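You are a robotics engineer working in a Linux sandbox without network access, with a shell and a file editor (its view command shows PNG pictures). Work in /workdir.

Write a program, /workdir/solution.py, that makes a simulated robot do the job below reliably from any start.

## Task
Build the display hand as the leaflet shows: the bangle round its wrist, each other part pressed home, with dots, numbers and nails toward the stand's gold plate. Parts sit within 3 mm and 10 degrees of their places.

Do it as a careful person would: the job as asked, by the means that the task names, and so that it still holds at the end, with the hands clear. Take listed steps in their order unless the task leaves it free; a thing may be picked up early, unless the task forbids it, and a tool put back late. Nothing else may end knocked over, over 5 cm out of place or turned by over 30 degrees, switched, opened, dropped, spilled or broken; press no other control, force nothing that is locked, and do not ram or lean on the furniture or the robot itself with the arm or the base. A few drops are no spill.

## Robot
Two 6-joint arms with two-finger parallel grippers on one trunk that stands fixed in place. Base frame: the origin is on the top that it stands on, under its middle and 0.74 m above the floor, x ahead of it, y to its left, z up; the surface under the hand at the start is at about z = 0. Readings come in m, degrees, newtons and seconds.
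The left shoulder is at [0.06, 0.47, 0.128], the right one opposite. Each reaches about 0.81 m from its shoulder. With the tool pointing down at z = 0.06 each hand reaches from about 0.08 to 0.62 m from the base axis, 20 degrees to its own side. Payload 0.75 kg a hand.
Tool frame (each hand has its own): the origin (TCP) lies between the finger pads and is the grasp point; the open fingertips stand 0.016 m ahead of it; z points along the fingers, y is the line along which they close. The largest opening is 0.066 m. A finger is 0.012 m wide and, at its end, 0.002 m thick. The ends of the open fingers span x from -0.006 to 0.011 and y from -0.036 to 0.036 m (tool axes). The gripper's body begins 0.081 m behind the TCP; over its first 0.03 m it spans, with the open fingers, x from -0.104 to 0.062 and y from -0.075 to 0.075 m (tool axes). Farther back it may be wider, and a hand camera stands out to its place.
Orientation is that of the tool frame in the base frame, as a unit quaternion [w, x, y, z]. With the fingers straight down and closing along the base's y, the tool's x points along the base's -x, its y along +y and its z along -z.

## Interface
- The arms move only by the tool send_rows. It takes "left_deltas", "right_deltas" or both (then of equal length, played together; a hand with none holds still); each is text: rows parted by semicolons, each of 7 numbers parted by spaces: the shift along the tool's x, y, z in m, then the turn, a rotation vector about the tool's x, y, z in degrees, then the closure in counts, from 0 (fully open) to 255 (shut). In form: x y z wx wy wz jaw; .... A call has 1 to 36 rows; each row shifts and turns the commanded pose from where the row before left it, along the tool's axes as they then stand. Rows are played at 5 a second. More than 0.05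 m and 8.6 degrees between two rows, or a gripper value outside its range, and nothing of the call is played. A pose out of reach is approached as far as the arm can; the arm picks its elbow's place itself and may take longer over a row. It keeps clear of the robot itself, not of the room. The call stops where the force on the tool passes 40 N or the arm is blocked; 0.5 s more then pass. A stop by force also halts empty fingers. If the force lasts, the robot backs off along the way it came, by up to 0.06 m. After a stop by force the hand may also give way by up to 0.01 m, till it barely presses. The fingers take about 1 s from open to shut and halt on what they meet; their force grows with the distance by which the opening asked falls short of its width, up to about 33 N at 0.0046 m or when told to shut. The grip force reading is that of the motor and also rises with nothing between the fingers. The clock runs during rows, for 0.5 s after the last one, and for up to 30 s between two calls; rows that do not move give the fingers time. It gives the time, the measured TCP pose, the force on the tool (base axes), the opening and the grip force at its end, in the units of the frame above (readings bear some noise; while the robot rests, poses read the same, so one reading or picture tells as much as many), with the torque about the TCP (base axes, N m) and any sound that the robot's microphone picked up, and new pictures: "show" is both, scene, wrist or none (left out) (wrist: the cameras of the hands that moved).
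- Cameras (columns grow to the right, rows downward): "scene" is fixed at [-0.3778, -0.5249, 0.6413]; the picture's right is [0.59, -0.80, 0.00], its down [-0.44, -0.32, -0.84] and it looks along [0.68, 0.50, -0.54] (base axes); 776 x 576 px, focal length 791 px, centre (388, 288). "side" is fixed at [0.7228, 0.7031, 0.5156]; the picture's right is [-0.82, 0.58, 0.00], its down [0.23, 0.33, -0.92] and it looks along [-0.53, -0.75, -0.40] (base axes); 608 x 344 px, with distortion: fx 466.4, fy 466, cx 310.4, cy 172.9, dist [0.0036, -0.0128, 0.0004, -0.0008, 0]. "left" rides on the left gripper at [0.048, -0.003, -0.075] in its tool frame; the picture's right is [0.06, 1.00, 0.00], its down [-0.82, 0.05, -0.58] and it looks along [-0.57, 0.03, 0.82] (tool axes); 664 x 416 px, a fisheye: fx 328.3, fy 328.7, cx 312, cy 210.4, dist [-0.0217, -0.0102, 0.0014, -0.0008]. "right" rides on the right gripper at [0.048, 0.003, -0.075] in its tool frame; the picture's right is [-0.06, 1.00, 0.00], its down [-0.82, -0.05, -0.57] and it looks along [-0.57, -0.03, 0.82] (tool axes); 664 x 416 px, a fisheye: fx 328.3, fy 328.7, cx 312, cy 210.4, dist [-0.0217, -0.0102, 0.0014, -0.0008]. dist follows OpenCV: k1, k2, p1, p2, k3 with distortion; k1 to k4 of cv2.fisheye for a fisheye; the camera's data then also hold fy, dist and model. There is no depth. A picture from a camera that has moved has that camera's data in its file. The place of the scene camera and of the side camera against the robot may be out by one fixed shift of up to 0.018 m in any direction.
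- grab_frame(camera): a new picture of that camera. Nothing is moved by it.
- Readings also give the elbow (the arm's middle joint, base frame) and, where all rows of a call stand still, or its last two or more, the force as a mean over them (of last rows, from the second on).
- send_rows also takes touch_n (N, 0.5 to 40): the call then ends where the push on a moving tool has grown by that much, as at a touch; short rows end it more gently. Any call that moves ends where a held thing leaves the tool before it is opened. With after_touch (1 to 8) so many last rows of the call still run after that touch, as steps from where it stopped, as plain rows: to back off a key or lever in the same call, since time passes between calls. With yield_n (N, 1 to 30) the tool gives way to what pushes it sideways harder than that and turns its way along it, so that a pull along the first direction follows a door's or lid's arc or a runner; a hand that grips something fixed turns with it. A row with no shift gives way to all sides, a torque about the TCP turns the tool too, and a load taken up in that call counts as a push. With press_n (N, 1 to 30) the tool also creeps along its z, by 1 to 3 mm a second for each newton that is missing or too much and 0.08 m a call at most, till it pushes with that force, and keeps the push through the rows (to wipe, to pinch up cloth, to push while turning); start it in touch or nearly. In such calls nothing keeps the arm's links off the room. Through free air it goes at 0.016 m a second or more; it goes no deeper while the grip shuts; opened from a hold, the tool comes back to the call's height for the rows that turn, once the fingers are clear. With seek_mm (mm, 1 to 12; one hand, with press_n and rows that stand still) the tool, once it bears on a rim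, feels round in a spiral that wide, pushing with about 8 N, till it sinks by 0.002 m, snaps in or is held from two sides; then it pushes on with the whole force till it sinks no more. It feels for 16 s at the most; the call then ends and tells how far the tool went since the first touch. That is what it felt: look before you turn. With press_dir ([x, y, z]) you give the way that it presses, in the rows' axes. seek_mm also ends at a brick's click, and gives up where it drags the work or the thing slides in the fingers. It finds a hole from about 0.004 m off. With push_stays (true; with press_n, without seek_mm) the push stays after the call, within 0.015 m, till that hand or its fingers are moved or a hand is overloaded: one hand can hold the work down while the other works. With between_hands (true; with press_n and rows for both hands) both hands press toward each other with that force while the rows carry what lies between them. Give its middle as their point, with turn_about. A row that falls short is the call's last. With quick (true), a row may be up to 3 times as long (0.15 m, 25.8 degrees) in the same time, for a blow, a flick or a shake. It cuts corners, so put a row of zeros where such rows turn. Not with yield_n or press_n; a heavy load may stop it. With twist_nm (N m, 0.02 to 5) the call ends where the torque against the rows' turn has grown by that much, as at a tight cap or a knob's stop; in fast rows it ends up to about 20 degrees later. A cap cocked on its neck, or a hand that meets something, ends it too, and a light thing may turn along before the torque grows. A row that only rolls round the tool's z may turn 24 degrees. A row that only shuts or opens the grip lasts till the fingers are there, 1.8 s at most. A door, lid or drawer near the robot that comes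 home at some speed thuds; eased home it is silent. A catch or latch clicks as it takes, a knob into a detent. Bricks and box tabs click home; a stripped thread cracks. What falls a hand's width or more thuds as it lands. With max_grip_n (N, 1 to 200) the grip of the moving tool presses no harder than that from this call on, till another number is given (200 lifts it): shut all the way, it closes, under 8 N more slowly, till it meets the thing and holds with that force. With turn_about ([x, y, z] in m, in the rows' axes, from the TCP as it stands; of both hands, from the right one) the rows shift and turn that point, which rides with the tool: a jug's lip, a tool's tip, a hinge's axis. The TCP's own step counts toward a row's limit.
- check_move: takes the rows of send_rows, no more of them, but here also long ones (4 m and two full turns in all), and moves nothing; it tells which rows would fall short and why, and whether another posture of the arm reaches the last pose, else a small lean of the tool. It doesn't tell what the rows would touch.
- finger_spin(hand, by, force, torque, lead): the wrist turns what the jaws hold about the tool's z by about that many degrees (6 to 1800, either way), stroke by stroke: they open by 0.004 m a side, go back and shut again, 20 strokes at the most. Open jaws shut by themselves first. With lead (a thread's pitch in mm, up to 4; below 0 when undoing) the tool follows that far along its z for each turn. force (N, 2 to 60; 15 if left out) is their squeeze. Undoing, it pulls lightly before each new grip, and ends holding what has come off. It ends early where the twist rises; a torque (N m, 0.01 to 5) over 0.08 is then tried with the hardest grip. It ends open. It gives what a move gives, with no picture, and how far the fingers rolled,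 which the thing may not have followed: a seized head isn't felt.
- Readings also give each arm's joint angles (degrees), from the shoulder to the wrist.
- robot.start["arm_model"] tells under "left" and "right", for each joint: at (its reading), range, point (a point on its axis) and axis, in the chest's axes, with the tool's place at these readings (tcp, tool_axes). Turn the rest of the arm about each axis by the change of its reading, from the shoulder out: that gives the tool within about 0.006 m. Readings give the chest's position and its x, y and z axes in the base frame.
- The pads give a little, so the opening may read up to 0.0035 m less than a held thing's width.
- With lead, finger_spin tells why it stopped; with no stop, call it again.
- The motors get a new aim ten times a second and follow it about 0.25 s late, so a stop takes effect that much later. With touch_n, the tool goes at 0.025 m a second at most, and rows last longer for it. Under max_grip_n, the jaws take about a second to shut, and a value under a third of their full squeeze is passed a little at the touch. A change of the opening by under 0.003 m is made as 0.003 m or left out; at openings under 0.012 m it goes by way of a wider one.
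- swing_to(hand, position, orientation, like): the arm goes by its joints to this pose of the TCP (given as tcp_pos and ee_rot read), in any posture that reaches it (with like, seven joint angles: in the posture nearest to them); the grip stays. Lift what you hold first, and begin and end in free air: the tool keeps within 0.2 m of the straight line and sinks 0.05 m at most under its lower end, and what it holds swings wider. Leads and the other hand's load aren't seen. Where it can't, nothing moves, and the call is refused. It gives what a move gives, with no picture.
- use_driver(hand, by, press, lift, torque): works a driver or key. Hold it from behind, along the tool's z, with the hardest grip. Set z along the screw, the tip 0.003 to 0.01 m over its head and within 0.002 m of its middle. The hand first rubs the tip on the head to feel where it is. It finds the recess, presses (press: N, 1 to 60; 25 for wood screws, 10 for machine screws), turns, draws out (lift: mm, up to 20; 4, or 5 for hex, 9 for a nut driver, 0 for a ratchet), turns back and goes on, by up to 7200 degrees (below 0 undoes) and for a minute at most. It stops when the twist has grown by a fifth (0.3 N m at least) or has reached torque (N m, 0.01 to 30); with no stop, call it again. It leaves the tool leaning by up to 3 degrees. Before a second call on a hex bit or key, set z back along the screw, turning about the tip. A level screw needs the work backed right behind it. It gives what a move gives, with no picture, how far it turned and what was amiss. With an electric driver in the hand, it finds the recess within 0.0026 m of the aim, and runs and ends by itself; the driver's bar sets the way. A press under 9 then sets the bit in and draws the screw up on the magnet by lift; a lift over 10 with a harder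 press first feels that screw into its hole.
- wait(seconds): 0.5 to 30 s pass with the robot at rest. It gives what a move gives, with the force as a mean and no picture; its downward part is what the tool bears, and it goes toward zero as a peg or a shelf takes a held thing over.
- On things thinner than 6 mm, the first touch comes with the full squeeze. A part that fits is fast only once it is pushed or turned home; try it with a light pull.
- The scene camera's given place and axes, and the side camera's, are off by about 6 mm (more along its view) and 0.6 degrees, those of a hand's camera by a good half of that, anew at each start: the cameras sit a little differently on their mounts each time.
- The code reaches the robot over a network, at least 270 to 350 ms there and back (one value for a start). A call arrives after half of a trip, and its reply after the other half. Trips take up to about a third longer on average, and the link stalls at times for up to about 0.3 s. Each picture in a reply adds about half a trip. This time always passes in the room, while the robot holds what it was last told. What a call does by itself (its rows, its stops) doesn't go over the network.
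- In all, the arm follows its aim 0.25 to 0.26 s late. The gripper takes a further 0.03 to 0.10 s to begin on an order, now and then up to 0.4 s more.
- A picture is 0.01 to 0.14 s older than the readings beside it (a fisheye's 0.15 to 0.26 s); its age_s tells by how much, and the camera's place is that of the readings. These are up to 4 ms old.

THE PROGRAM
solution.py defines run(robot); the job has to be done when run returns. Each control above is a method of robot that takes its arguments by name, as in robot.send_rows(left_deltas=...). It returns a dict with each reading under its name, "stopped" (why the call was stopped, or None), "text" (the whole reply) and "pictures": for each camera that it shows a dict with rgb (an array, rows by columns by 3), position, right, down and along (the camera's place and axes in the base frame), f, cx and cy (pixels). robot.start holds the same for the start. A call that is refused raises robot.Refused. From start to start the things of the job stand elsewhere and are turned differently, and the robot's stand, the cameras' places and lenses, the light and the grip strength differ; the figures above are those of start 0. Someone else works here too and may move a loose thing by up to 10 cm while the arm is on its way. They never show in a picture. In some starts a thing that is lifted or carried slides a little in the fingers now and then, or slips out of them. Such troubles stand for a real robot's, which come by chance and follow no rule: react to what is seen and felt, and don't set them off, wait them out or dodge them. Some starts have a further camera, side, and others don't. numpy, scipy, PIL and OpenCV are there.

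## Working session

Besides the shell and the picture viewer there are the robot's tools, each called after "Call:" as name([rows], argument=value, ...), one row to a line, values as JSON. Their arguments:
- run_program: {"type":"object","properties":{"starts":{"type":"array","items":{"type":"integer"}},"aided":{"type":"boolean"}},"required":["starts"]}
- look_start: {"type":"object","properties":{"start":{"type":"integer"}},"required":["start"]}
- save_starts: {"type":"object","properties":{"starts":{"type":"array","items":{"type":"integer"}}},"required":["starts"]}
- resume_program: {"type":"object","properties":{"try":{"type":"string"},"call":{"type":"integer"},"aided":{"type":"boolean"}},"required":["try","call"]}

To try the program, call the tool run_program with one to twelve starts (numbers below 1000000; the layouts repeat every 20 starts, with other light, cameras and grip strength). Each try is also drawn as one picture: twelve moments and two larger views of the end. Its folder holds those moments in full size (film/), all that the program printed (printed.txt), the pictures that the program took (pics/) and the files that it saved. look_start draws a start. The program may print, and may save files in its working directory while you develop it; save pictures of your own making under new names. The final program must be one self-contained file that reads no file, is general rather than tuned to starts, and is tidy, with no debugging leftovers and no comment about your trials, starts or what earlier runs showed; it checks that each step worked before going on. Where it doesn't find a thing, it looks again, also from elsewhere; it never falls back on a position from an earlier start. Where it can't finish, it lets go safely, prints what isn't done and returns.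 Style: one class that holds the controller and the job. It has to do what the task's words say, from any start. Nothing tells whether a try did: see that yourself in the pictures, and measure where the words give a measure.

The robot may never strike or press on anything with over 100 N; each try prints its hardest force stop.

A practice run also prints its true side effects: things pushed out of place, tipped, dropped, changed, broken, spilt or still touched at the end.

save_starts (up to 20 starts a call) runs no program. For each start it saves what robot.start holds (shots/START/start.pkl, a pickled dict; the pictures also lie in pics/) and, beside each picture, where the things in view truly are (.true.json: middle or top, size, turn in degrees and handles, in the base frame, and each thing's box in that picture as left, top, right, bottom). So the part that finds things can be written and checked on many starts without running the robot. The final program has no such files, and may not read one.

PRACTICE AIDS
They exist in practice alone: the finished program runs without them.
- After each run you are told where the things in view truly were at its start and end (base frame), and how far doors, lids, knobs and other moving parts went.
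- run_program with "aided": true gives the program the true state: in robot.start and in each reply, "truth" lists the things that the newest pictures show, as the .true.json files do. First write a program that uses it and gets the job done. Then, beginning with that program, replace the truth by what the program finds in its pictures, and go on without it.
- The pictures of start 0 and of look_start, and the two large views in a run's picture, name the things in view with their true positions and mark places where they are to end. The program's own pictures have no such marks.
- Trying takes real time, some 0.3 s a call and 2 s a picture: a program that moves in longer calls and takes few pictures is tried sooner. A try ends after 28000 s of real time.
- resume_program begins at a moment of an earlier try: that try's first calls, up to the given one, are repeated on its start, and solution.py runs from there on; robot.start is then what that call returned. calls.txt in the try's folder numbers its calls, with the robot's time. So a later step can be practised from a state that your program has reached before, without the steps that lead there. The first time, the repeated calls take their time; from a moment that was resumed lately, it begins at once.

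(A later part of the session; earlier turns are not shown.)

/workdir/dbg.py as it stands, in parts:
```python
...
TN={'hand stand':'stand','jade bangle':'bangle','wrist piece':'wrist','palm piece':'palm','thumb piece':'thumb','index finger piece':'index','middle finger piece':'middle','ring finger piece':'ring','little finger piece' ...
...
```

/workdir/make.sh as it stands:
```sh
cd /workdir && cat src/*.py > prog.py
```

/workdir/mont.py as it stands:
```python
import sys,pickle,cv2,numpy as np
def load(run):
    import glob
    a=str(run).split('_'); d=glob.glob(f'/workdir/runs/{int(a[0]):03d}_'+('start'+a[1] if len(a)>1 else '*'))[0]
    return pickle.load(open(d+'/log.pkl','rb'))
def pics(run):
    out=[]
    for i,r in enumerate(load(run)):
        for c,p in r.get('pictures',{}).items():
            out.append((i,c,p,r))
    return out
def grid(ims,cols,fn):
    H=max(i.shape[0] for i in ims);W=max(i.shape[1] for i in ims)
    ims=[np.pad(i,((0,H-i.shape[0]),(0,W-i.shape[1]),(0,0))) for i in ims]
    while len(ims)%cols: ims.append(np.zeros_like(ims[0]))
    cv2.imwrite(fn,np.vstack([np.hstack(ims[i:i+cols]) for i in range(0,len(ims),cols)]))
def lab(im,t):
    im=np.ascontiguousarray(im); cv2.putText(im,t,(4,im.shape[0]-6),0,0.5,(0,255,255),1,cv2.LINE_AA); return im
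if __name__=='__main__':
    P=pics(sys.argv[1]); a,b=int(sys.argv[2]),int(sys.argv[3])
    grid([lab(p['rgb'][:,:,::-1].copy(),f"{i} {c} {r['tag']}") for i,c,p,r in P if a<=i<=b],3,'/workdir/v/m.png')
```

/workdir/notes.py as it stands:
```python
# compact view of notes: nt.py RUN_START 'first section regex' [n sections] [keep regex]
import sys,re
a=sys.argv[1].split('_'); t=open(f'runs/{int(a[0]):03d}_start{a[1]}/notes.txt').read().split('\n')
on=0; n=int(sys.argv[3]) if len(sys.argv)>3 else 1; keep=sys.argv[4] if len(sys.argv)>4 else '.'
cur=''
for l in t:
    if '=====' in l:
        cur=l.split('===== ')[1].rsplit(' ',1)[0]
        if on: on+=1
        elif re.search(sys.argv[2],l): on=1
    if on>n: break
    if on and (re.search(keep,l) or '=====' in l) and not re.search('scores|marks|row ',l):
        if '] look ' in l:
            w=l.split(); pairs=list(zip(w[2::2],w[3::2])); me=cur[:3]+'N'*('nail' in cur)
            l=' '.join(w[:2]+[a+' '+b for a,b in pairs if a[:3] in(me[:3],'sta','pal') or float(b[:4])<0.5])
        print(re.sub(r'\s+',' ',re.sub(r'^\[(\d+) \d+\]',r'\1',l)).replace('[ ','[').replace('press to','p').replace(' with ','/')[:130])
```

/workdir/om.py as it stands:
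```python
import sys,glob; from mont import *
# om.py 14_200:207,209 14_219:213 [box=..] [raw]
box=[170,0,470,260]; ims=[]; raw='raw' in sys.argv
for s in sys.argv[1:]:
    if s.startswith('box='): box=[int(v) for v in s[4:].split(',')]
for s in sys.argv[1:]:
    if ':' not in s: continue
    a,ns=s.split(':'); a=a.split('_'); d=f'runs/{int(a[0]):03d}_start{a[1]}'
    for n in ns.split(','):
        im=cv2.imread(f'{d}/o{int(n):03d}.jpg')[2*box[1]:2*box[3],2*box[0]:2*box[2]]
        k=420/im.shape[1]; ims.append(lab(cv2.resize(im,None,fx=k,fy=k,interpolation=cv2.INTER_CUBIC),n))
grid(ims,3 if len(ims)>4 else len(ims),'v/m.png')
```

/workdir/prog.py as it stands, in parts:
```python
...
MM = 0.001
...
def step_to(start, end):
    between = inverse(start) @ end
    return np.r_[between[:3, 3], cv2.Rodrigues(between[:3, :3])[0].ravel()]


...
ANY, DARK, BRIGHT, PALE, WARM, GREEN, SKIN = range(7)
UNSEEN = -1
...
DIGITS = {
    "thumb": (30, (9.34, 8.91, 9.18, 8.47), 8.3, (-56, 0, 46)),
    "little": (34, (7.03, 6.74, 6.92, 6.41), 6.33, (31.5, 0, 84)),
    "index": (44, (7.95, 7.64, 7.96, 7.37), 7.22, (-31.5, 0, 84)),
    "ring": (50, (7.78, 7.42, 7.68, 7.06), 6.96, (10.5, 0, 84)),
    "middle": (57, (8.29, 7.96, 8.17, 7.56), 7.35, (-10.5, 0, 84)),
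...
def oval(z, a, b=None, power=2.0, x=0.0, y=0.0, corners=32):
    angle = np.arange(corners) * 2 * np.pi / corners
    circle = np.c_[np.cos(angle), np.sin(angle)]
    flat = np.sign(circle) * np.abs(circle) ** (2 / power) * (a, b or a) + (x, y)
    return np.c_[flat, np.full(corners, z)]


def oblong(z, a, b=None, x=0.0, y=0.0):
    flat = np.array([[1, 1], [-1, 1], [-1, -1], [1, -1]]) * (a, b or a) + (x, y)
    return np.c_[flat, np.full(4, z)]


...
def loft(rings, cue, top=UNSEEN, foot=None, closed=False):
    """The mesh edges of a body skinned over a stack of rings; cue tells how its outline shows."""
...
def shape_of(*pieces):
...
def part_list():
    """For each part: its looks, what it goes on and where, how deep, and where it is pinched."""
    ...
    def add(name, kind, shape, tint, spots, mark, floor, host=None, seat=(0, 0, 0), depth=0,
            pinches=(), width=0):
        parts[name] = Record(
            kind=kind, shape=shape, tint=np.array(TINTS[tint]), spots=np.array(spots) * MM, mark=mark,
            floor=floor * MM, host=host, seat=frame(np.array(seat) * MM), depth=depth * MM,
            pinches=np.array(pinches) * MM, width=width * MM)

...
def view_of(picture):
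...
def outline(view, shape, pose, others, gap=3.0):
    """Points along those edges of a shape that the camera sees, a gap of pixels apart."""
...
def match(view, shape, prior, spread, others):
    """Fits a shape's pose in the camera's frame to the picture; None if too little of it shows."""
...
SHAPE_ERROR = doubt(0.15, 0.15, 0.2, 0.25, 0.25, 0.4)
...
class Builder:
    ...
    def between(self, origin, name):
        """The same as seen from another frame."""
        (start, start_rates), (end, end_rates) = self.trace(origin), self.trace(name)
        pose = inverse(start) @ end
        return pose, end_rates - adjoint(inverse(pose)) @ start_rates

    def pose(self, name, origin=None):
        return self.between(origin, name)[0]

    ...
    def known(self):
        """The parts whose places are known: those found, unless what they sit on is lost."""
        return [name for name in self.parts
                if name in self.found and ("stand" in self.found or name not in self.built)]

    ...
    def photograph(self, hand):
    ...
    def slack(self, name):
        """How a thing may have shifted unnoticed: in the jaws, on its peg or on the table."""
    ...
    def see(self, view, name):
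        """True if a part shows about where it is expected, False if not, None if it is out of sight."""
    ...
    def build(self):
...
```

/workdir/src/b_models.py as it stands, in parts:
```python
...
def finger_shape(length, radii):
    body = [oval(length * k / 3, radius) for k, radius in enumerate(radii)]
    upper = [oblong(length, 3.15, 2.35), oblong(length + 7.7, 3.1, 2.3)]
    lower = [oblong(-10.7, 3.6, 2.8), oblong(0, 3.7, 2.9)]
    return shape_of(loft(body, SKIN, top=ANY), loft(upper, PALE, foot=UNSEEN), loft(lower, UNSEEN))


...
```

View /workdir/start0/pics/000_scene.png

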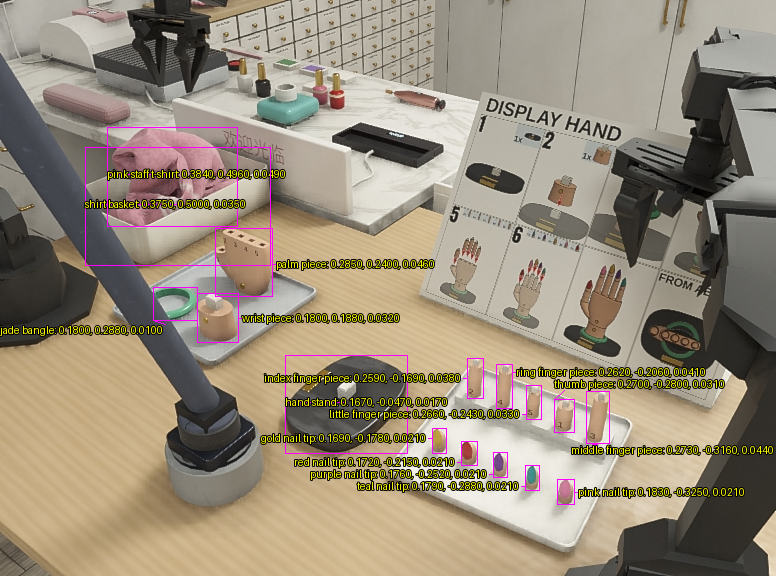

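```bash
cd /workdir && ls runs/014_start200 | head -20; ls runs/014_start200/film; ls runs/014_start200/o*.jpg | wc -l; python3 notes.py 14_200 'little 0' 2 | head -70; cat replay.py
```

```text
calls.txt
film
film.png
log.pkl
notes.txt
o005.jpg
o007.jpg
o009.jpg
o011.jpg
o013.jpg
o015.jpg
o017.jpg
o027.jpg
o029.jpg
o033.jpg
o057.jpg
o060.jpg
o069.jpg
o072.jpg
o076.jpg
00_0s.png
01_33s.png
02_70s.png
03_93s.png
04_119s.png
05_156s.png
06_221s.png
07_279s.png
08_356s.png
09_444s.png
10_619s.png
11_701s.png
83
197 ===== little 0
197 plan little cost 0.59 spin 0.0 at [-0.5 -1.9 38. ] z [-0. -0. -1.] y [1. -0.3 0. ] q [81. 15.3 76.6 -5.1 89.2 -0.3]
[199] look sta 0.96/18/0.5 lit 0.80/83/0.2
201 miss right jaws [0.3 0.4 0.8] [0.4 -0.1 -0.5]
205 gripped 12.8 want 13.1 F [-0.4 1.4 2.5] [-0.1 -0.5 0.4 0.3 -0.2 -0.5]
[207] look sta 0.96/18/0.0 lit 0.61/71/0.8
[209] look sta 0.92/144/0.4 pal 0.83/267/0.5 lit 0.66/70/0.4
[213] look sta 0.94/111/0.1 pal 0.76/225/0.2
213 shifted little 0.58 -> 0.74 [-0.9 -4.3 -1.2 -6. 1.2 2.7]
[213] look lit 0.74/45/4.6
213 miss little [1.3 -4.8 2.8] [-5.8 0.7 -2.5]
214 miss little [0.2 -1.4 -8.1] [-1.1 0.3 -0.1]
215 miss little [-0.3 -0. 0.5] [0.3 0.4 -0. ]
219 sunk [-0.5 -0.4 9.6 -0.3 0.4 0. ] F [-1. 4.1 12.9]
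220 push [-0.4 -0.3 9.6 -0.6 0.5 0.1] F [-1. 0. 15.] w 12.8
[223] look sta 0.94/122/0.7 wri 0.48/44/0.3 pal 0.81/171/0.4 lit 0.81/38/0.6
223 miss little [-0.7 -0.2 0.2] [-0.2 0.3 -0.6]
224 miss little [0.2 -0.7 -1.2] [-0.2 0.2 -0.6]
225 miss little [-0.2 -0.1 3. ] [-0. 0.2 -0.5]
226 miss little [0.4 -0.3 -1.3] [-0.2 0.2 -0.6]
231 sunk [0. 0.2 8.9 -0.9 0.2 0.5] F [1.8 4. 15.1]
232 push [-0. 0.3 8.8 -1.1 0.4 0.6] F [0.8 -0.3 14.6] w 12.8
[235] look sta 0.93/120/0.3 pal 0.82/164/0.3 lit 0.84/40/0.2
235 miss little [0.6 -0.3 -0.6] [0.4 0.2 -1.3]
236 miss little [-0.1 -0.3 0.5] [0.3 0.3 -0.2]
240 sunk [-0.3 1.1 8.6 -0.3 0.3 0.1] F [-0.2 5.2 13.2]
241 push [-0.4 0.8 8.7 -0.5 0.2 0.1] F [0.7 2.5 15.1] w 12.8
[244] look sta 0.94/121/0.1 pal 0.80/154/0.3 lit 0.77/40/0.2
244 miss little [0.7 1.9 0.4] [0.5 -0. -0.1]
245 miss little [-0.5 1.2 1.8] [0.6 0. -0.2]
246 miss little [0.3 -1.1 -2.7] [0.3 0. -0.2]
247 miss little [-0.4 0.2 1.6] [0.6 0. -0.2]
251 sunk [-0.3 -1. 8.5 -0. 0.1 0.1] F [0.2 4. 14.1]
252 push [-0.3 -0.9 8.5 -0.4 0.2 0.1] F [-0.8 -2. 12.9] w 12.8
253 push [-0.4 -1.7 8.4 -0.6 0.3 0.1] F [-0.2 3.9 21. ] w 12.8
254 push [-0.6 -3. 8.2 -0.8 0.2 0.2] F [0.5 -1.5 20.3] w 12.8
255 push [-0.6 -3. 8.3 -0.9 0.1 0.3] F [-0.1 3.1 26.1] w 12.8
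256 push [-0.8 -4.5 7.3 -1.3 0.1 0.3] F [0.1 5.6 31.7] w 13.0
257 push [-0.7 -4.6 3.7 -1.1 0. 0.3] F [-0.5 7.2 32.3] w 13.3
258 push [-1. -4.2 1.5 -0.7 -0.1 0.2] F [0.4 3.9 31.1] w 13.3
260 ! None thud F [0.5 3.4 -0.6] w 25.5
[262] look sta 0.93/137/0.2 wri 0.47/36/0.1 pal 0.86/178/0.3 lit 0.49/43/1.2
262 seated little [0. 0. 3. 0. 0. 0.] False
[264] look sta 0.93/123/0.7 pal 0.70/168/0.3 lit 0.24/47/1.5
264 TROUBLE little the little is not where it was
264 ===== little 1
267 vantage right [132.8 -52.4 0. ] 0.34 22 68 0
[268] look sta 0.94/103/0.5 wri 0.36/45/0.3 pal 0.77/45/0.2
269 vantage right [262.8 -52.4 0. ] 0.34 22 54 0
[270] look sta 0.90/70/0.7 wri 0.26/47/0.4 pal 0.72/221/0.4
271 vantage right [197.8 60.2 0. ] 0.34 22 66 0
[272] look sta 0.93/111/0.5 pal 0.71/178/0.3
273 vantage right [67.8 60.2 0. ] 0.34 22 79 0
[274] look sta 0.88/128/0.6 wri 0.49/24/0.1 pal 0.80/183/0.3
275 vantage right [2.8 -52.4 0. ] 0.34 22 84 0
[276] look sta 0.93/119/0.3 wri 0.31/36/0.1 pal 0.89/88/0.1
277 vantage right [67.8 -165. 0. ] 0.34 22 71 0
[278] look sta 0.99/24/0.3 pal 0.93/55/0.3 litN 0.78/29/0.2
279 vantage right [197.8 -165. 0. ] 0.34 22 52 0
[280] look sta 0.98/69/0.3 wri 0.37/14/0.2 litN 0.81/20/0.2
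280 TROUBLE little the little is nowhere to be seen
# replays a logged try through the program and stores, for every picture, what was expected and fitted
import sys,pickle,io,contextlib
from dbg import *
a=sys.argv[1].split('_'); d=f'runs/{int(a[0]):03d}_start{a[1]}'
L=pickle.load(open(d+'/log.pkl','rb'))
class Rp:
    class Refused(Exception): pass
    start=L[0][2]; i=0
    def __getattr__(s,k):
        def f(**a):
            s.i+=1; assert L[s.i][0]==k,(s.i,k,L[s.i][0]); return L[s.i][2]
        return f
looks=[]
class D(Dbg):
    def look(s,hand,names):
        v=s.photograph(hand); rec=dict(i=len(s.robot.log)-1,hand=hand,load=s.arms[hand].load,width=s.arms[hand].width,hidden=v.hidden,prior={},names=names); out={}
        for n in names:
            p,r=s.between(v.camera,n); rec['prior'][n]=(p,r@s.cov@r.T+SHAPE_ERROR); out[n]=s.see(v,n)
        rec['post']={n:s.pose(n,v.camera) for n in s.known()+[hand+' jaws']}; rec['cam']=s.pose(v.camera); looks.append(rec); return out
b=D(Rp(),save=False); b.aid()
with contextlib.redirect_stdout(io.StringIO()):
    try: b.build()
    except Exception as e: print(e,file=sys.stderr)
pickle.dump(looks,open(d+'/looks.pkl','wb')); print(len(looks))
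```

```bash
cd /workdir && python3 om.py 14_200:207,209,213 14_205:207 box=220,60,420,260 2>&1 | tail -1; grep -n "shifted" runs/014_start*/notes.txt | cut -c1-150
```

```text
TypeError: 'NoneType' object is not subscriptable
runs/014_start200/notes.txt:72:[105 208]   shifted wrist 0.64 -> 0.78 [-1.3  0.1  4.9  0.9 -1.5 -0.1]
runs/014_start200/notes.txt:75:[109 215]   shifted palm 0.61 -> 0.77 [-2.6  0.  -6.3  0.1  1.6  0.8]
runs/014_start200/notes.txt:195:[213 438]   shifted little 0.58 -> 0.74 [-0.9 -4.3 -1.2 -6.   1.2  2.7]
runs/014_start205/notes.txt:180:[265 554]   shifted index 0.63 -> 0.76 [-2.4 -0.1  0.4 -0.2  2.5  3.5]
runs/014_start205/notes.txt:193:[281 587]   shifted wrist 0.55 -> 0.71 [-0.1  0.5 -0.5 -1.1 -0.4  0. ]
runs/014_start205/notes.txt:221:[322 676]   shifted wrist 0.50 -> 0.71 [ 0.1  0.3  1.6 -1.6 -0.2  0. ]
runs/014_start219/notes.txt:77:[126 252]   shifted palm 0.54 -> 0.77 [-0.2  1.9 -7.2  1.4 -0.  -0.1]
runs/014_start219/notes.txt:152:[219 441]   shifted little 0.55 -> 0.74 [-3.  -3.7 -2.4 -4.3  3.2 -3. ]
runs/014_start219/notes.txt:263:[300 621]   shifted bangle 0.71 -> 0.84 [-0.6  1.8  0.5  2.9  0.5 -0. ]
```

```bash
cd /workdir && python3 om.py 14_200:207,209,213 box=220,40,420,260 2>&1 | tail -1
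```

```text
(no output)
```

View /workdir/v/m.png

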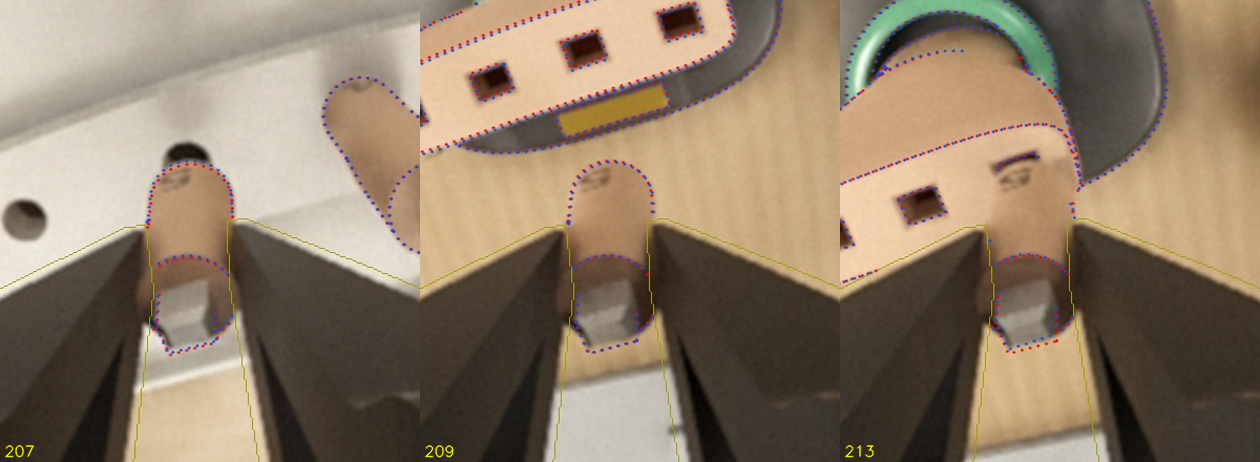

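```bash
cd /workdir && cat > t22.py <<'EOF'
# raw crops of held fingers
import pickle,cv2,numpy as np,sys
from mont import *
ims=[]
for run,ns in (('014_start200',[207]),('014_start205',[0]),('014_start219',[0])):
    L=pickle.load(open(f'runs/{run}/log.pkl','rb'))
    txt=open(f'runs/{run}/notes.txt').read().split('\n')
    import re
    idx=[]
    for i,l in enumerate(txt):
        if 'gripped' in l:
            m=re.match(r'\[(\d+)\] look (.*)',txt[i+1])
            w=float(l.split('want ')[1].split()[0])
            if m: idx.append((int(m.group(1)),w))
    print(run,idx)
    for n,w in idx[3:8] if run=='014_start205' else idx[4:5]:
        im=L[n][2]['pictures']['right']['rgb'][120:260,265:365,::-1]
        ims.append(lab(cv2.resize(im,None,fx=3,fy=3,interpolation=cv2.INTER_CUBIC),str(n)))
grid(ims,4,'v/m.png')
EOF
python3 t22.py
```

```text
014_start200 [(27, 12.3), (69, 8.7), (103, 24.0), (172, 17.2), (207, 13.1)]
014_start205 [(25, 12.3), (67, 8.7), (115, 24.0), (195, 17.2), (228, 13.1), (258, 15.0), (315, 14.4), (350, 15.4), (388, 17.0), (422, 13.1), (458, 14.8), (494, 14.3), (533, 15.1)]
014_start219 [(26, 12.3), (65, 8.7), (124, 24.0), (171, 17.2), (213, 13.1)]
```

View /workdir/v/m.png

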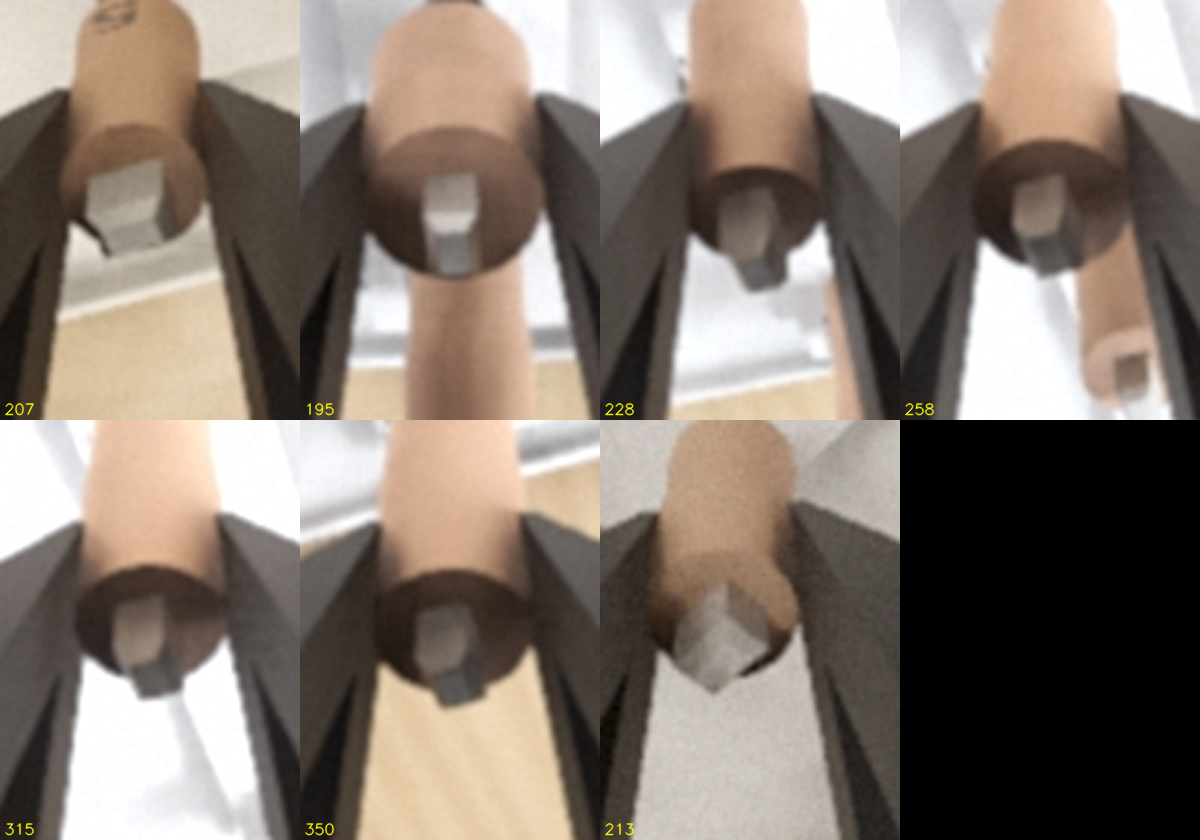

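```bash
cd /workdir && sh make.sh && cp prog.py prog014.py && rm -rf src_old && cp -r src src_old && cat > replay.py <<'EOF'
# replays a logged try through the program and stores, for every picture, what was expected and fitted
import sys,pickle,io,contextlib
from dbg import *
a=sys.argv[1].split('_'); d=f'runs/{int(a[0]):03d}_start{a[1]}'
L=pickle.load(open(d+'/log.pkl','rb'))
class Rp:
    class Refused(Exception): pass
    start=L[0][2]; i=0
    def __getattr__(s,k):
        def f(**a):
            s.i+=1; assert L[s.i][0]==k,(s.i,k,L[s.i][0]); return L[s.i][2]
        return f
looks=[]
class D(Dbg):
    def look(s,hand,*needed):
        v=s.photograph(hand); rec=dict(i=len(s.robot.log)-1,hand=hand,load=s.arms[hand].load,width=s.arms[hand].width,hidden=v.hidden,prior={},built=list(s.built),needed=needed); lost=None
        for n in s.known():
            p,r=s.between(v.camera,n); rec['prior'][n]=(p,r@s.cov@r.T+SHAPE_ERROR,s.slack(n))
            if s.see(v,n) is False and n in needed: lost=n; break
        rec['post']={n:s.pose(n,v.camera) for n in s.known()+[hand+' jaws']}; rec['cam']=s.pose(v.camera); looks.append(rec)
        if lost: s.found.remove(lost); raise RuntimeError('lost')
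        return v
b=D(Rp(),save=False,out=io.StringIO())
with contextlib.redirect_stdout(io.StringIO()):
    try: b.build()
    except Exception as e: print(repr(e),file=sys.stderr)
pickle.dump(looks,open(d+'/looks.pkl','wb')); print(len(looks),b.robot.robot.i,len(L))
EOF
(for s in 200 205; do timeout 550 python3 replay.py 14_$s; done) & (for s in 209 219; do timeout 550 python3 replay.py 14_$s; done); wait
```

```text
18 108 109
83 354 355
75 322 323
81 556 557
```

```bash
cd /workdir && cat > lk.py <<'EOF'
import pickle,sys,io
from dbg import *
def load(run):
    a=run.split('_'); d=f'runs/{int(a[0]):03d}_start{a[1]}'
    L=pickle.load(open(d+'/log.pkl','rb')); looks=pickle.load(open(d+'/looks.pkl','rb'))
    for r in looks:
        r['run']=run; r['pic']=L[r['i']][2]['pictures'][r['hand']]
    return looks
def view(r):
    if 'v' not in r: r['v']=view_of(r['pic']); r['v'].hidden=r['hidden']
    return r['v']
P=part_list()
def others(r,n,P=P): return [(P[o].shape,p) for o,p in r['post'].items() if o in P and o!=n]
EOF
cat > t23.py <<'EOF'
from lk import *
import prog
R=[r for run in ('14_200','14_205','14_219') for r in load(run) if r['load'] in DIGITS]
# first two looks of each pick
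sel=[];last=None;k=0
for r in R:
    k=k+1 if (r['run'],r['load'])==last else 0; last=(r['run'],r['load'])
    if k<2: sel.append(r)
print(len(sel))
def fs(length,radii,a,b,h,c,inset):
    body=[oval(length*k/3,radius) for k,radius in enumerate(radii)]
    upper=[oblong(length,a,b),oblong(length+h-c,a,b),oblong(length+h,a-inset,b-inset)]
    lower=[oblong(-10.7,3.6,2.8),oblong(0,3.7,2.9)]
    return shape_of(loft(body,SKIN,top=ANY),loft(upper,PALE,foot=UNSEEN),loft(lower,UNSEEN))
def score(par):
    S={n:fs(*DIGITS[n][:2],*par) for n in DIGITS}; q=[]
    for r in sel:
        n=r['load']; p,c,_=r['prior'][n]
        f=match(view(r),S[n],r['post'][n] if r['i'] not in() else p,c,others(r,n)); q.append(f.quality)
    return np.mean(q)
par=np.array([3.15,2.35,7.7,1.5,0.02]); best=score(par); print(par,best)
par=np.array([3.15,2.35,8,1.5,0.8]); best=score(par); print(par,best)
np.set_printoptions(precision=2)
for it in range(3):
    for i,d in enumerate((0.15,0.15,0.3,0.5,0.15)):
        for sg in (1,-1):
            while True:
                t=par.copy(); t[i]+=sg*d/(1+it*0.5)
                if t[3]<0.2 or t[3]>t[2]-.2: break
                s=score(t)
                if s>best: par,best=t,s
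                else: break
    print(par,best,flush=True)
EOF
time python3 t23.py
```

```text
18
[3.1 2.4 7.7 1.5 0. ] 0.7018370042050568
[3.1 2.4 8.  1.5 0.8] 0.7409112279531018
[3.15 2.35 7.4  1.5  0.8 ] 0.7459120081419255
[3.25 2.35 7.6  1.5  0.8 ] 0.7483198844902104
[3.25 2.35 7.6  1.5  0.88] 0.7489825138873485
real	0m7.471s
user	0m7.434s
sys	0m0.228s
```

```bash
cd /workdir && python3 - <<'EOF'
import re
s=open('src/b_models.py').read()
s=s.replace("""    upper = [oblong(length, 3.15, 2.35), oblong(length + 7.7, 3.1, 2.3)]
""","""    upper = [oblong(length + z, 3.2 - inset, 2.35 - inset) for z, inset in ((0, 0), (6.1, 0), (7.6, 0.85))]
""")
open('src/b_models.py','w').write(s)
EOF
sh make.sh; cat > t24.py <<'EOF'
from lk import *
for run in ('14_200','14_205','14_219'):
    last=None;line=''
    for r in load(run):
        n=r['load']
        if not n: continue
        if n!=last: print(line); line=f'{run} {n}:'; last=n
        p,c,sl=r['prior'][n]; v=view(r)
        a=len(outline(v,P[n].shape,p,others(r,n)).cue); b=len(outline(v,P[n].shape,p,[]).cue)
        f=match(v,P[n].shape,p,c,others(r,n)); g=match(v,P[n].shape,p,c+sl,others(r,n))
        line+=' | %d %d/%d'%(r['i'],a,b)+(' %.2f>%.2f %.1f'%(f.quality,g.quality,np.linalg.norm(step_to(f.pose,g.pose)[:3])/MM) if f and g else '')
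    print(line)
EOF
python3 t24.py | cut -c1-230
```

```text
14_200 wrist: | 27 194/194 0.73>0.73 0.0 | 29 194/194 0.55>0.63 2.3 | 33 196/196 0.68>0.69 0.8
14_200 bangle: | 69 267/267 0.84>0.84 0.1 | 72 279/279 0.79>0.80 0.1 | 76 280/280 0.77>0.77 0.1
14_200 palm: | 103 394/394 0.77>0.77 0.1 | 105 392/423 0.75>0.76 0.6 | 109 391/391 0.61>0.77 4.3
14_200 thumb: | 172 89/101 0.88>0.88 0.8 | 174 99/99 0.81>0.82 1.1 | 178 74/99 0.86>0.88 1.0
14_200 little: | 207 70/70 0.65>0.65 1.4 | 209 69/69 0.79>0.83 0.7 | 213 42/69 0.82>0.88 0.5 | 223 44/68 0.85>0.89 2.4 | 235 46/71 0.76>0.91 4.4 | 244 44/70 0.73>0.79 3.2

14_205 wrist: | 25 194/194 0.62>0.62 0.0 | 28 195/195 0.65>0.64 0.3 | 32 195/195 0.70>0.70 0.1
14_205 bangle: | 67 240/240 0.89>0.88 0.3 | 69 250/250 0.79>0.77 0.1 | 73 248/248 0.81>0.78 0.1
14_205 palm: | 115 391/391 0.76>0.76 0.1 | 118 339/386 0.69>0.69 0.4 | 122 387/387 0.74>0.74 0.1 | 130 393/393 0.74>0.74 0.1 | 140 406/406 0.74>0.74 0.0 | 148 406/406 0.70>0.71 0.0
14_205 thumb: | 195 87/98 0.83>0.79 0.6 | 198 62/86 0.86>0.88 0.6 | 202 39/87 0.85>0.86 1.0
14_205 little: | 228 71/71 0.71>0.70 0.5 | 231 73/73 0.61>0.61 0.8 | 235 57/74 0.58>0.59 0.9
14_205 index: | 258 76/80 0.70>0.71 0.2 | 261 82/82 0.76>0.80 0.2 | 265 48/83 0.79>0.89 2.0 | 281 58/87 0.81>0.83 1.5
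14_205 ring: | 315 85/85 0.68>0.69 0.3 | 318 86/86 0.66>0.69 0.2 | 322 59/90 0.61>0.66 0.9
14_205 middle: | 350 92/92 0.79>0.79 0.0 | 353 93/93 0.63>0.64 0.3 | 357 53/93 0.60>0.66 3.7
14_205 thumb nail: | 388 39/47 0.87>0.79 1.7 | 391 50/53 0.73>0.81 1.3 | 395 10/47
14_205 little nail: | 422 40/48 0.76>0.73 0.7 | 425 52/52 0.77>0.75 0.3 | 429 41/53 0.69>0.67 0.2
14_205 index nail: | 458 49/49 0.88>0.88 0.2 | 461 47/47 0.88>0.87 0.3 | 465 18/48 0.65>0.67 0.5
14_205 ring nail: | 494 47/47 0.87>0.88 0.2 | 497 51/51 0.89>0.90 0.7 | 501 33/51 0.82>0.86 1.6
14_205 middle nail: | 533 50/50 0.90>0.90 0.6 | 536 41/46 0.87>0.86 0.1 | 540 22/48 0.75>0.81 0.4

14_219 wrist: | 26 191/191 0.68>0.68 0.1 | 28 201/201 0.65>0.65 0.4 | 32 202/202 0.67>0.67 0.2
14_219 bangle: | 65 240/240 0.90>0.89 0.2 | 68 263/263 0.83>0.84 0.1 | 72 265/265 0.88>0.88 0.0
14_219 palm: | 124 406/406 0.79>0.79 0.0 | 126 359/387 0.54>0.77 3.8 | 130 364/367 0.80>0.79 0.2
14_219 thumb: | 171 90/94 0.86>0.87 0.1 | 173 95/95 0.83>0.83 0.4 | 177 69/96 0.71>0.73 0.4
14_219 little: | 213 72/72 0.68>0.70 1.3 | 215 74/74 0.72>0.71 0.8 | 219 45/74 0.82>0.87 0.8
```

```bash
cd /workdir && python3 om.py 14_200:105,109 14_219:124,126 box=150,60,480,380 2>&1 | tail -1; python3 notes.py 14_200 'palm 0' 1 | cut -c1-110
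```

```text
92 ===== palm 0
92 plan palm cost 1.40 spin 0.0 at [2. 0. 85.] z [0. 0. -1.] y [0. 1. 0.] q [80.1 39. 43. -2.2 94.7 -96.8]
[94] look sta 0.95/44/0.5 pal 0.77/339/0.1
96 miss left jaws [0.1 -2. -0.6] [0.2 0.3 -0.5]
97 miss left jaws [0.3 -0.6 -0.6] [0.2 0.4 -0.5]
101 gripped 23.2 want 24.0 F [-1.4 1.4 0.6] [0.1 -0.3 1. -0.2 0. -0.5]
[103] look sta 0.99/24/0.2 pal 0.77/413/1.7
[105] look sta 0.95/62/0.5
105 shifted wrist 0.64 -> 0.78 [-1.3 0.1 4.9 0.9 -1.5 -0.1]
[105] look pal 0.75/360/1.7
[109] look sta 0.97/152/1.0
109 shifted palm 0.61 -> 0.77 [-2.6 0. -6.3 0.1 1.6 0.8]
[109] look pal 0.77/401/6.8
109 miss palm [-5.5 -3.3 8.2] [-0.7 1.7 -1.7]
110 miss palm [0.3 -0.6 8.7] [-0.5 0.1 0.3]
111 miss palm [0.1 -0.4 4.2] [-0.7 -0. 0.5]
112 miss palm [0.1 -1.3 8.3] [-0.9 -0.4 0.5]
113 miss palm [0.8 -1.7 2.4] [-0.3 -0.5 0.5]
114 miss palm [0.4 1.5 -7.5] [0.5 -0.3 0.6]
115 miss palm [-0.4 0. 3.9] [-0. -0.5 0.5]
116 miss palm [0.2 0.9 -2.7] [0.3 -0.3 0.5]
131 sunk [-0.2 -0.4 1.2 1.1 -0.3 -0.2] F [1.5 -9.4 6. ]
132 push [0.1 -0.4 1. 1.3 -0.2 -0.3] F [1.4 -11. 11.7] w 21.2
133 push [0.1 -0.6 0.5 1.2 0. -0.3] F [1. -6. 10.2] w 21.2
134 push [-0. -1.2 -0.5 1. 0.4 -0.4] F [0.2 -6.5 12.6] w 21.2
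135 push [0.3 -1.3 -0.8 1.1 0.9 -0.5] F [0.9 -10.3 19.8] w 21.2
136 push [0.6 -1.4 -0.9 1. 1. -0.6] F [1.2 -12.4 27.5] w 21.2
137 push [0.9 -1.2 -0.9 1. 1. -0.6] F [0.1 -9.9 28.1] w 21.2
138 ! None snap F [-0.6 -10. 27.7] w 21.2
138 push [2.6 -0.5 -2.6 1.1 1.1 -0.9] F [-0.6 -10. 27.7] w 21.2
[142] look sta 0.96/163/0.6 pal 0.85/329/4.3
142 seated palm [0.1 -0.1 -0.3 -0.4 0.8 -0.3] True
144 vantage right [152.4 -56.1 58.6] 0.3 30 55 0
[145] look sta 0.93/87/44.4 wri 0.35/42/1.0 pal 0.76/181/0.6
```

View /workdir/v/m.png

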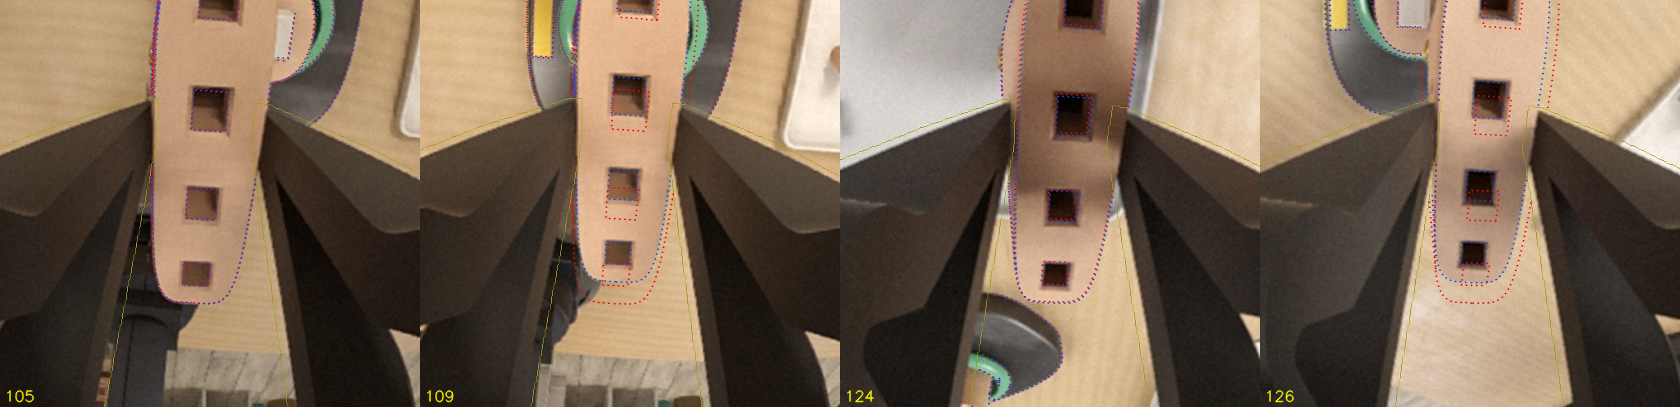

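```bash
cd /workdir && head -c 700 runs/014_start205/calls.txt; echo; cat > t25.py <<'EOF'
import json,glob,numpy as np
from dbg import TN
for n in range(20):
    T={}
    for f in glob.glob(f'shots/{n}/pics/*.true.json'):
        for t in json.load(open(f))['things']: T[t['name']]=t
    c={TN[k]:np.array(t['centre'][:2])*1000 for k,t in T.items() if k in TN}
    L=[c[k] for k in('wrist','bangle','palm')]; R=[v for k,v in c.items() if k not in('wrist','bangle','palm','stand')]
    oth={k:t for k,t in T.items() if k not in TN}
    lf=[t for k,t in oth.items() if 'leaflet' in k][0]
    print(n,'stand %.0f %.0f'%tuple(c['stand']),'L x %.0f..%.0f y %.0f..%.0f'%(np.min(L,0)[0],np.max(L,0)[0],np.min(L,0)[1],np.max(L,0)[1]),'R x %.0f..%.0f y %.0f..%.0f'%(np.min(R,0)[0],np.max(R,0)[0],np.min(R,0)[1],np.max(R,0)[1]),'leaf foot %.0f y %.0f yaw %.0f'%(lf['centre'][0]*1000-96,lf['centre'][1]*1000,lf['yaw']), [k for k in oth if not any(w in k for w in('leaflet','shirt','tray'))])
EOF
python3 t25.py
```

```text
1 1.0 s swing_to
2 3.7 s send_rows
3 4.8 s swing_to
4 8.4 s send_rows
5 8.9 s grab_frame
6 14.5 s send_rows
7 14.9 s grab_frame
8 19.6 s send_rows
9 20.0 s grab_frame
10 28.1 s send_rows
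11 28.4 s grab_frame
12 31.2 s send_rows
13 31.6 s grab_frame
14 34.5 s send_rows
15 35.0 s grab_frame
16 41.4 s send_rows
17 41.8 s grab_frame
18 44.0 s send_rows
19 46.7 s send_rows
20 48.2 s send_rows
21 49.7 s send_rows
22 51.3 s send_rows
23 52.6 s send_rows
24 54.5 s send_rows
25 54.9 s grab_frame
26 63.4 s send_rows
27 67.5 s send_rows
28 67.9 s grab_frame
29 69.9 s send_rows
30 71.2 s send_rows
31 73.9 s send_rows
32 74.3 s grab_frame
33 76.1 s send_rows
34 77.6 s send_rows
35 79.1 s send_rows
36 80.Traceback (most recent call last):
  File "/workdir/t25.py", line 10, in <module>
    lf=[t for k,t in oth.items() if 'leaflet' in k][0]
       ~~~~~~~~~~~~~~~~~~~~~~~~~~~~~~~~~~~~~~~~~~~~^^^
IndexError: list index out of range
```

```bash
cd /workdir && python3 - <<'EOF'
import json,glob
from dbg import TN
S={}
for n in range(20):
    for f in glob.glob(f'shots/{n}/pics/*.true.json'):
        for t in json.load(open(f))['things']:
            if t['name'] not in TN: S.setdefault(t['name'],set()).add(n)
print({k:len(v) for k,v in S.items()})
EOF
```

```text
{'pink staff t-shirt': 4, 'shirt basket': 4, 'grey hand part tray': 8, 'white finger tray': 14, 'display hand leaflet': 10}
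```

```bash
cd /workdir && python3 - <<'EOF'
s=open('t25.py').read()
s=s.replace("lf=[t for k,t in oth.items() if 'leaflet' in k][0]","lf=oth.get('display hand leaflet',dict(centre=[0,0],yaw=0))").replace(", [k for k in oth if not any(w in k for w in('leaflet','shirt','tray'))]","")
open('t25.py','w').write(s)
EOF
python3 t25.py
```

```text
0 stand 167 -47 L x 180..285 y 188..288 R x 169..273 y -325..-169 leaf foot -96 y 0 yaw 0
1 stand 264 -15 L x 220..331 y 187..286 R x 224..344 y -323..-158 leaf foot -96 y 0 yaw 0
2 stand 151 2 L x 179..289 y 218..317 R x 188..285 y -316..-164 leaf foot 389 y -222 yaw -87
3 stand 206 -18 L x 213..321 y 193..292 R x 233..325 y -324..-176 leaf foot -96 y 0 yaw 0
4 stand 285 19 L x 280..389 y 264..364 R x 294..385 y -279..-131 leaf foot 498 y -191 yaw -92
5 stand 255 -1 L x 265..373 y 205..304 R x 263..366 y -328..-173 leaf foot -96 y 0 yaw 0
6 stand 272 -25 L x 212..324 y 200..298 R x 217..335 y -333..-170 leaf foot -96 y 0 yaw 0
7 stand 233 8 L x 232..339 y 212..312 R x 214..336 y -326..-162 leaf foot 443 y -213 yaw -90
8 stand 189 -50 L x 225..331 y 144..244 R x 210..315 y -383..-227 leaf foot -96 y 0 yaw 0
9 stand 288 46 L x 261..373 y 266..365 R x 268..372 y -274..-119 leaf foot 491 y -81 yaw -102
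10 stand 299 -9 L x 233..338 y 196..296 R x 221..327 y -314..-157 leaf foot 443 y -158 yaw -93
11 stand 310 -58 L x 268..383 y 161..257 R x 274..384 y -373..-214 leaf foot -96 y 0 yaw 0
12 stand 263 51 L x 224..336 y 237..336 R x 229..333 y -288..-132 leaf foot 429 y -175 yaw -92
13 stand 156 1 L x 176..284 y 194..294 R x 180..288 y -320..-162 leaf foot -96 y 0 yaw 0
14 stand 209 -7 L x 221..330 y 204..304 R x 213..316 y -329..-173 leaf foot 433 y -212 yaw -82
15 stand 250 -54 L x 276..384 y 141..240 R x 288..393 y -363..-206 leaf foot -96 y 0 yaw 0
16 stand 299 -35 L x 225..337 y 178..276 R x 234..325 y -314..-166 leaf foot 445 y -74 yaw -85
17 stand 315 -38 L x 280..386 y 169..268 R x 280..373 y -371..-221 leaf foot -96 y 0 yaw 0
18 stand 224 -14 L x 210..323 y 193..291 R x 234..332 y -334..-181 leaf foot 442 y -114 yaw -88
19 stand 238 15 L x 215..326 y 218..317 R x 220..313 y -327..-177 leaf foot 394 y -225 yaw -92
```

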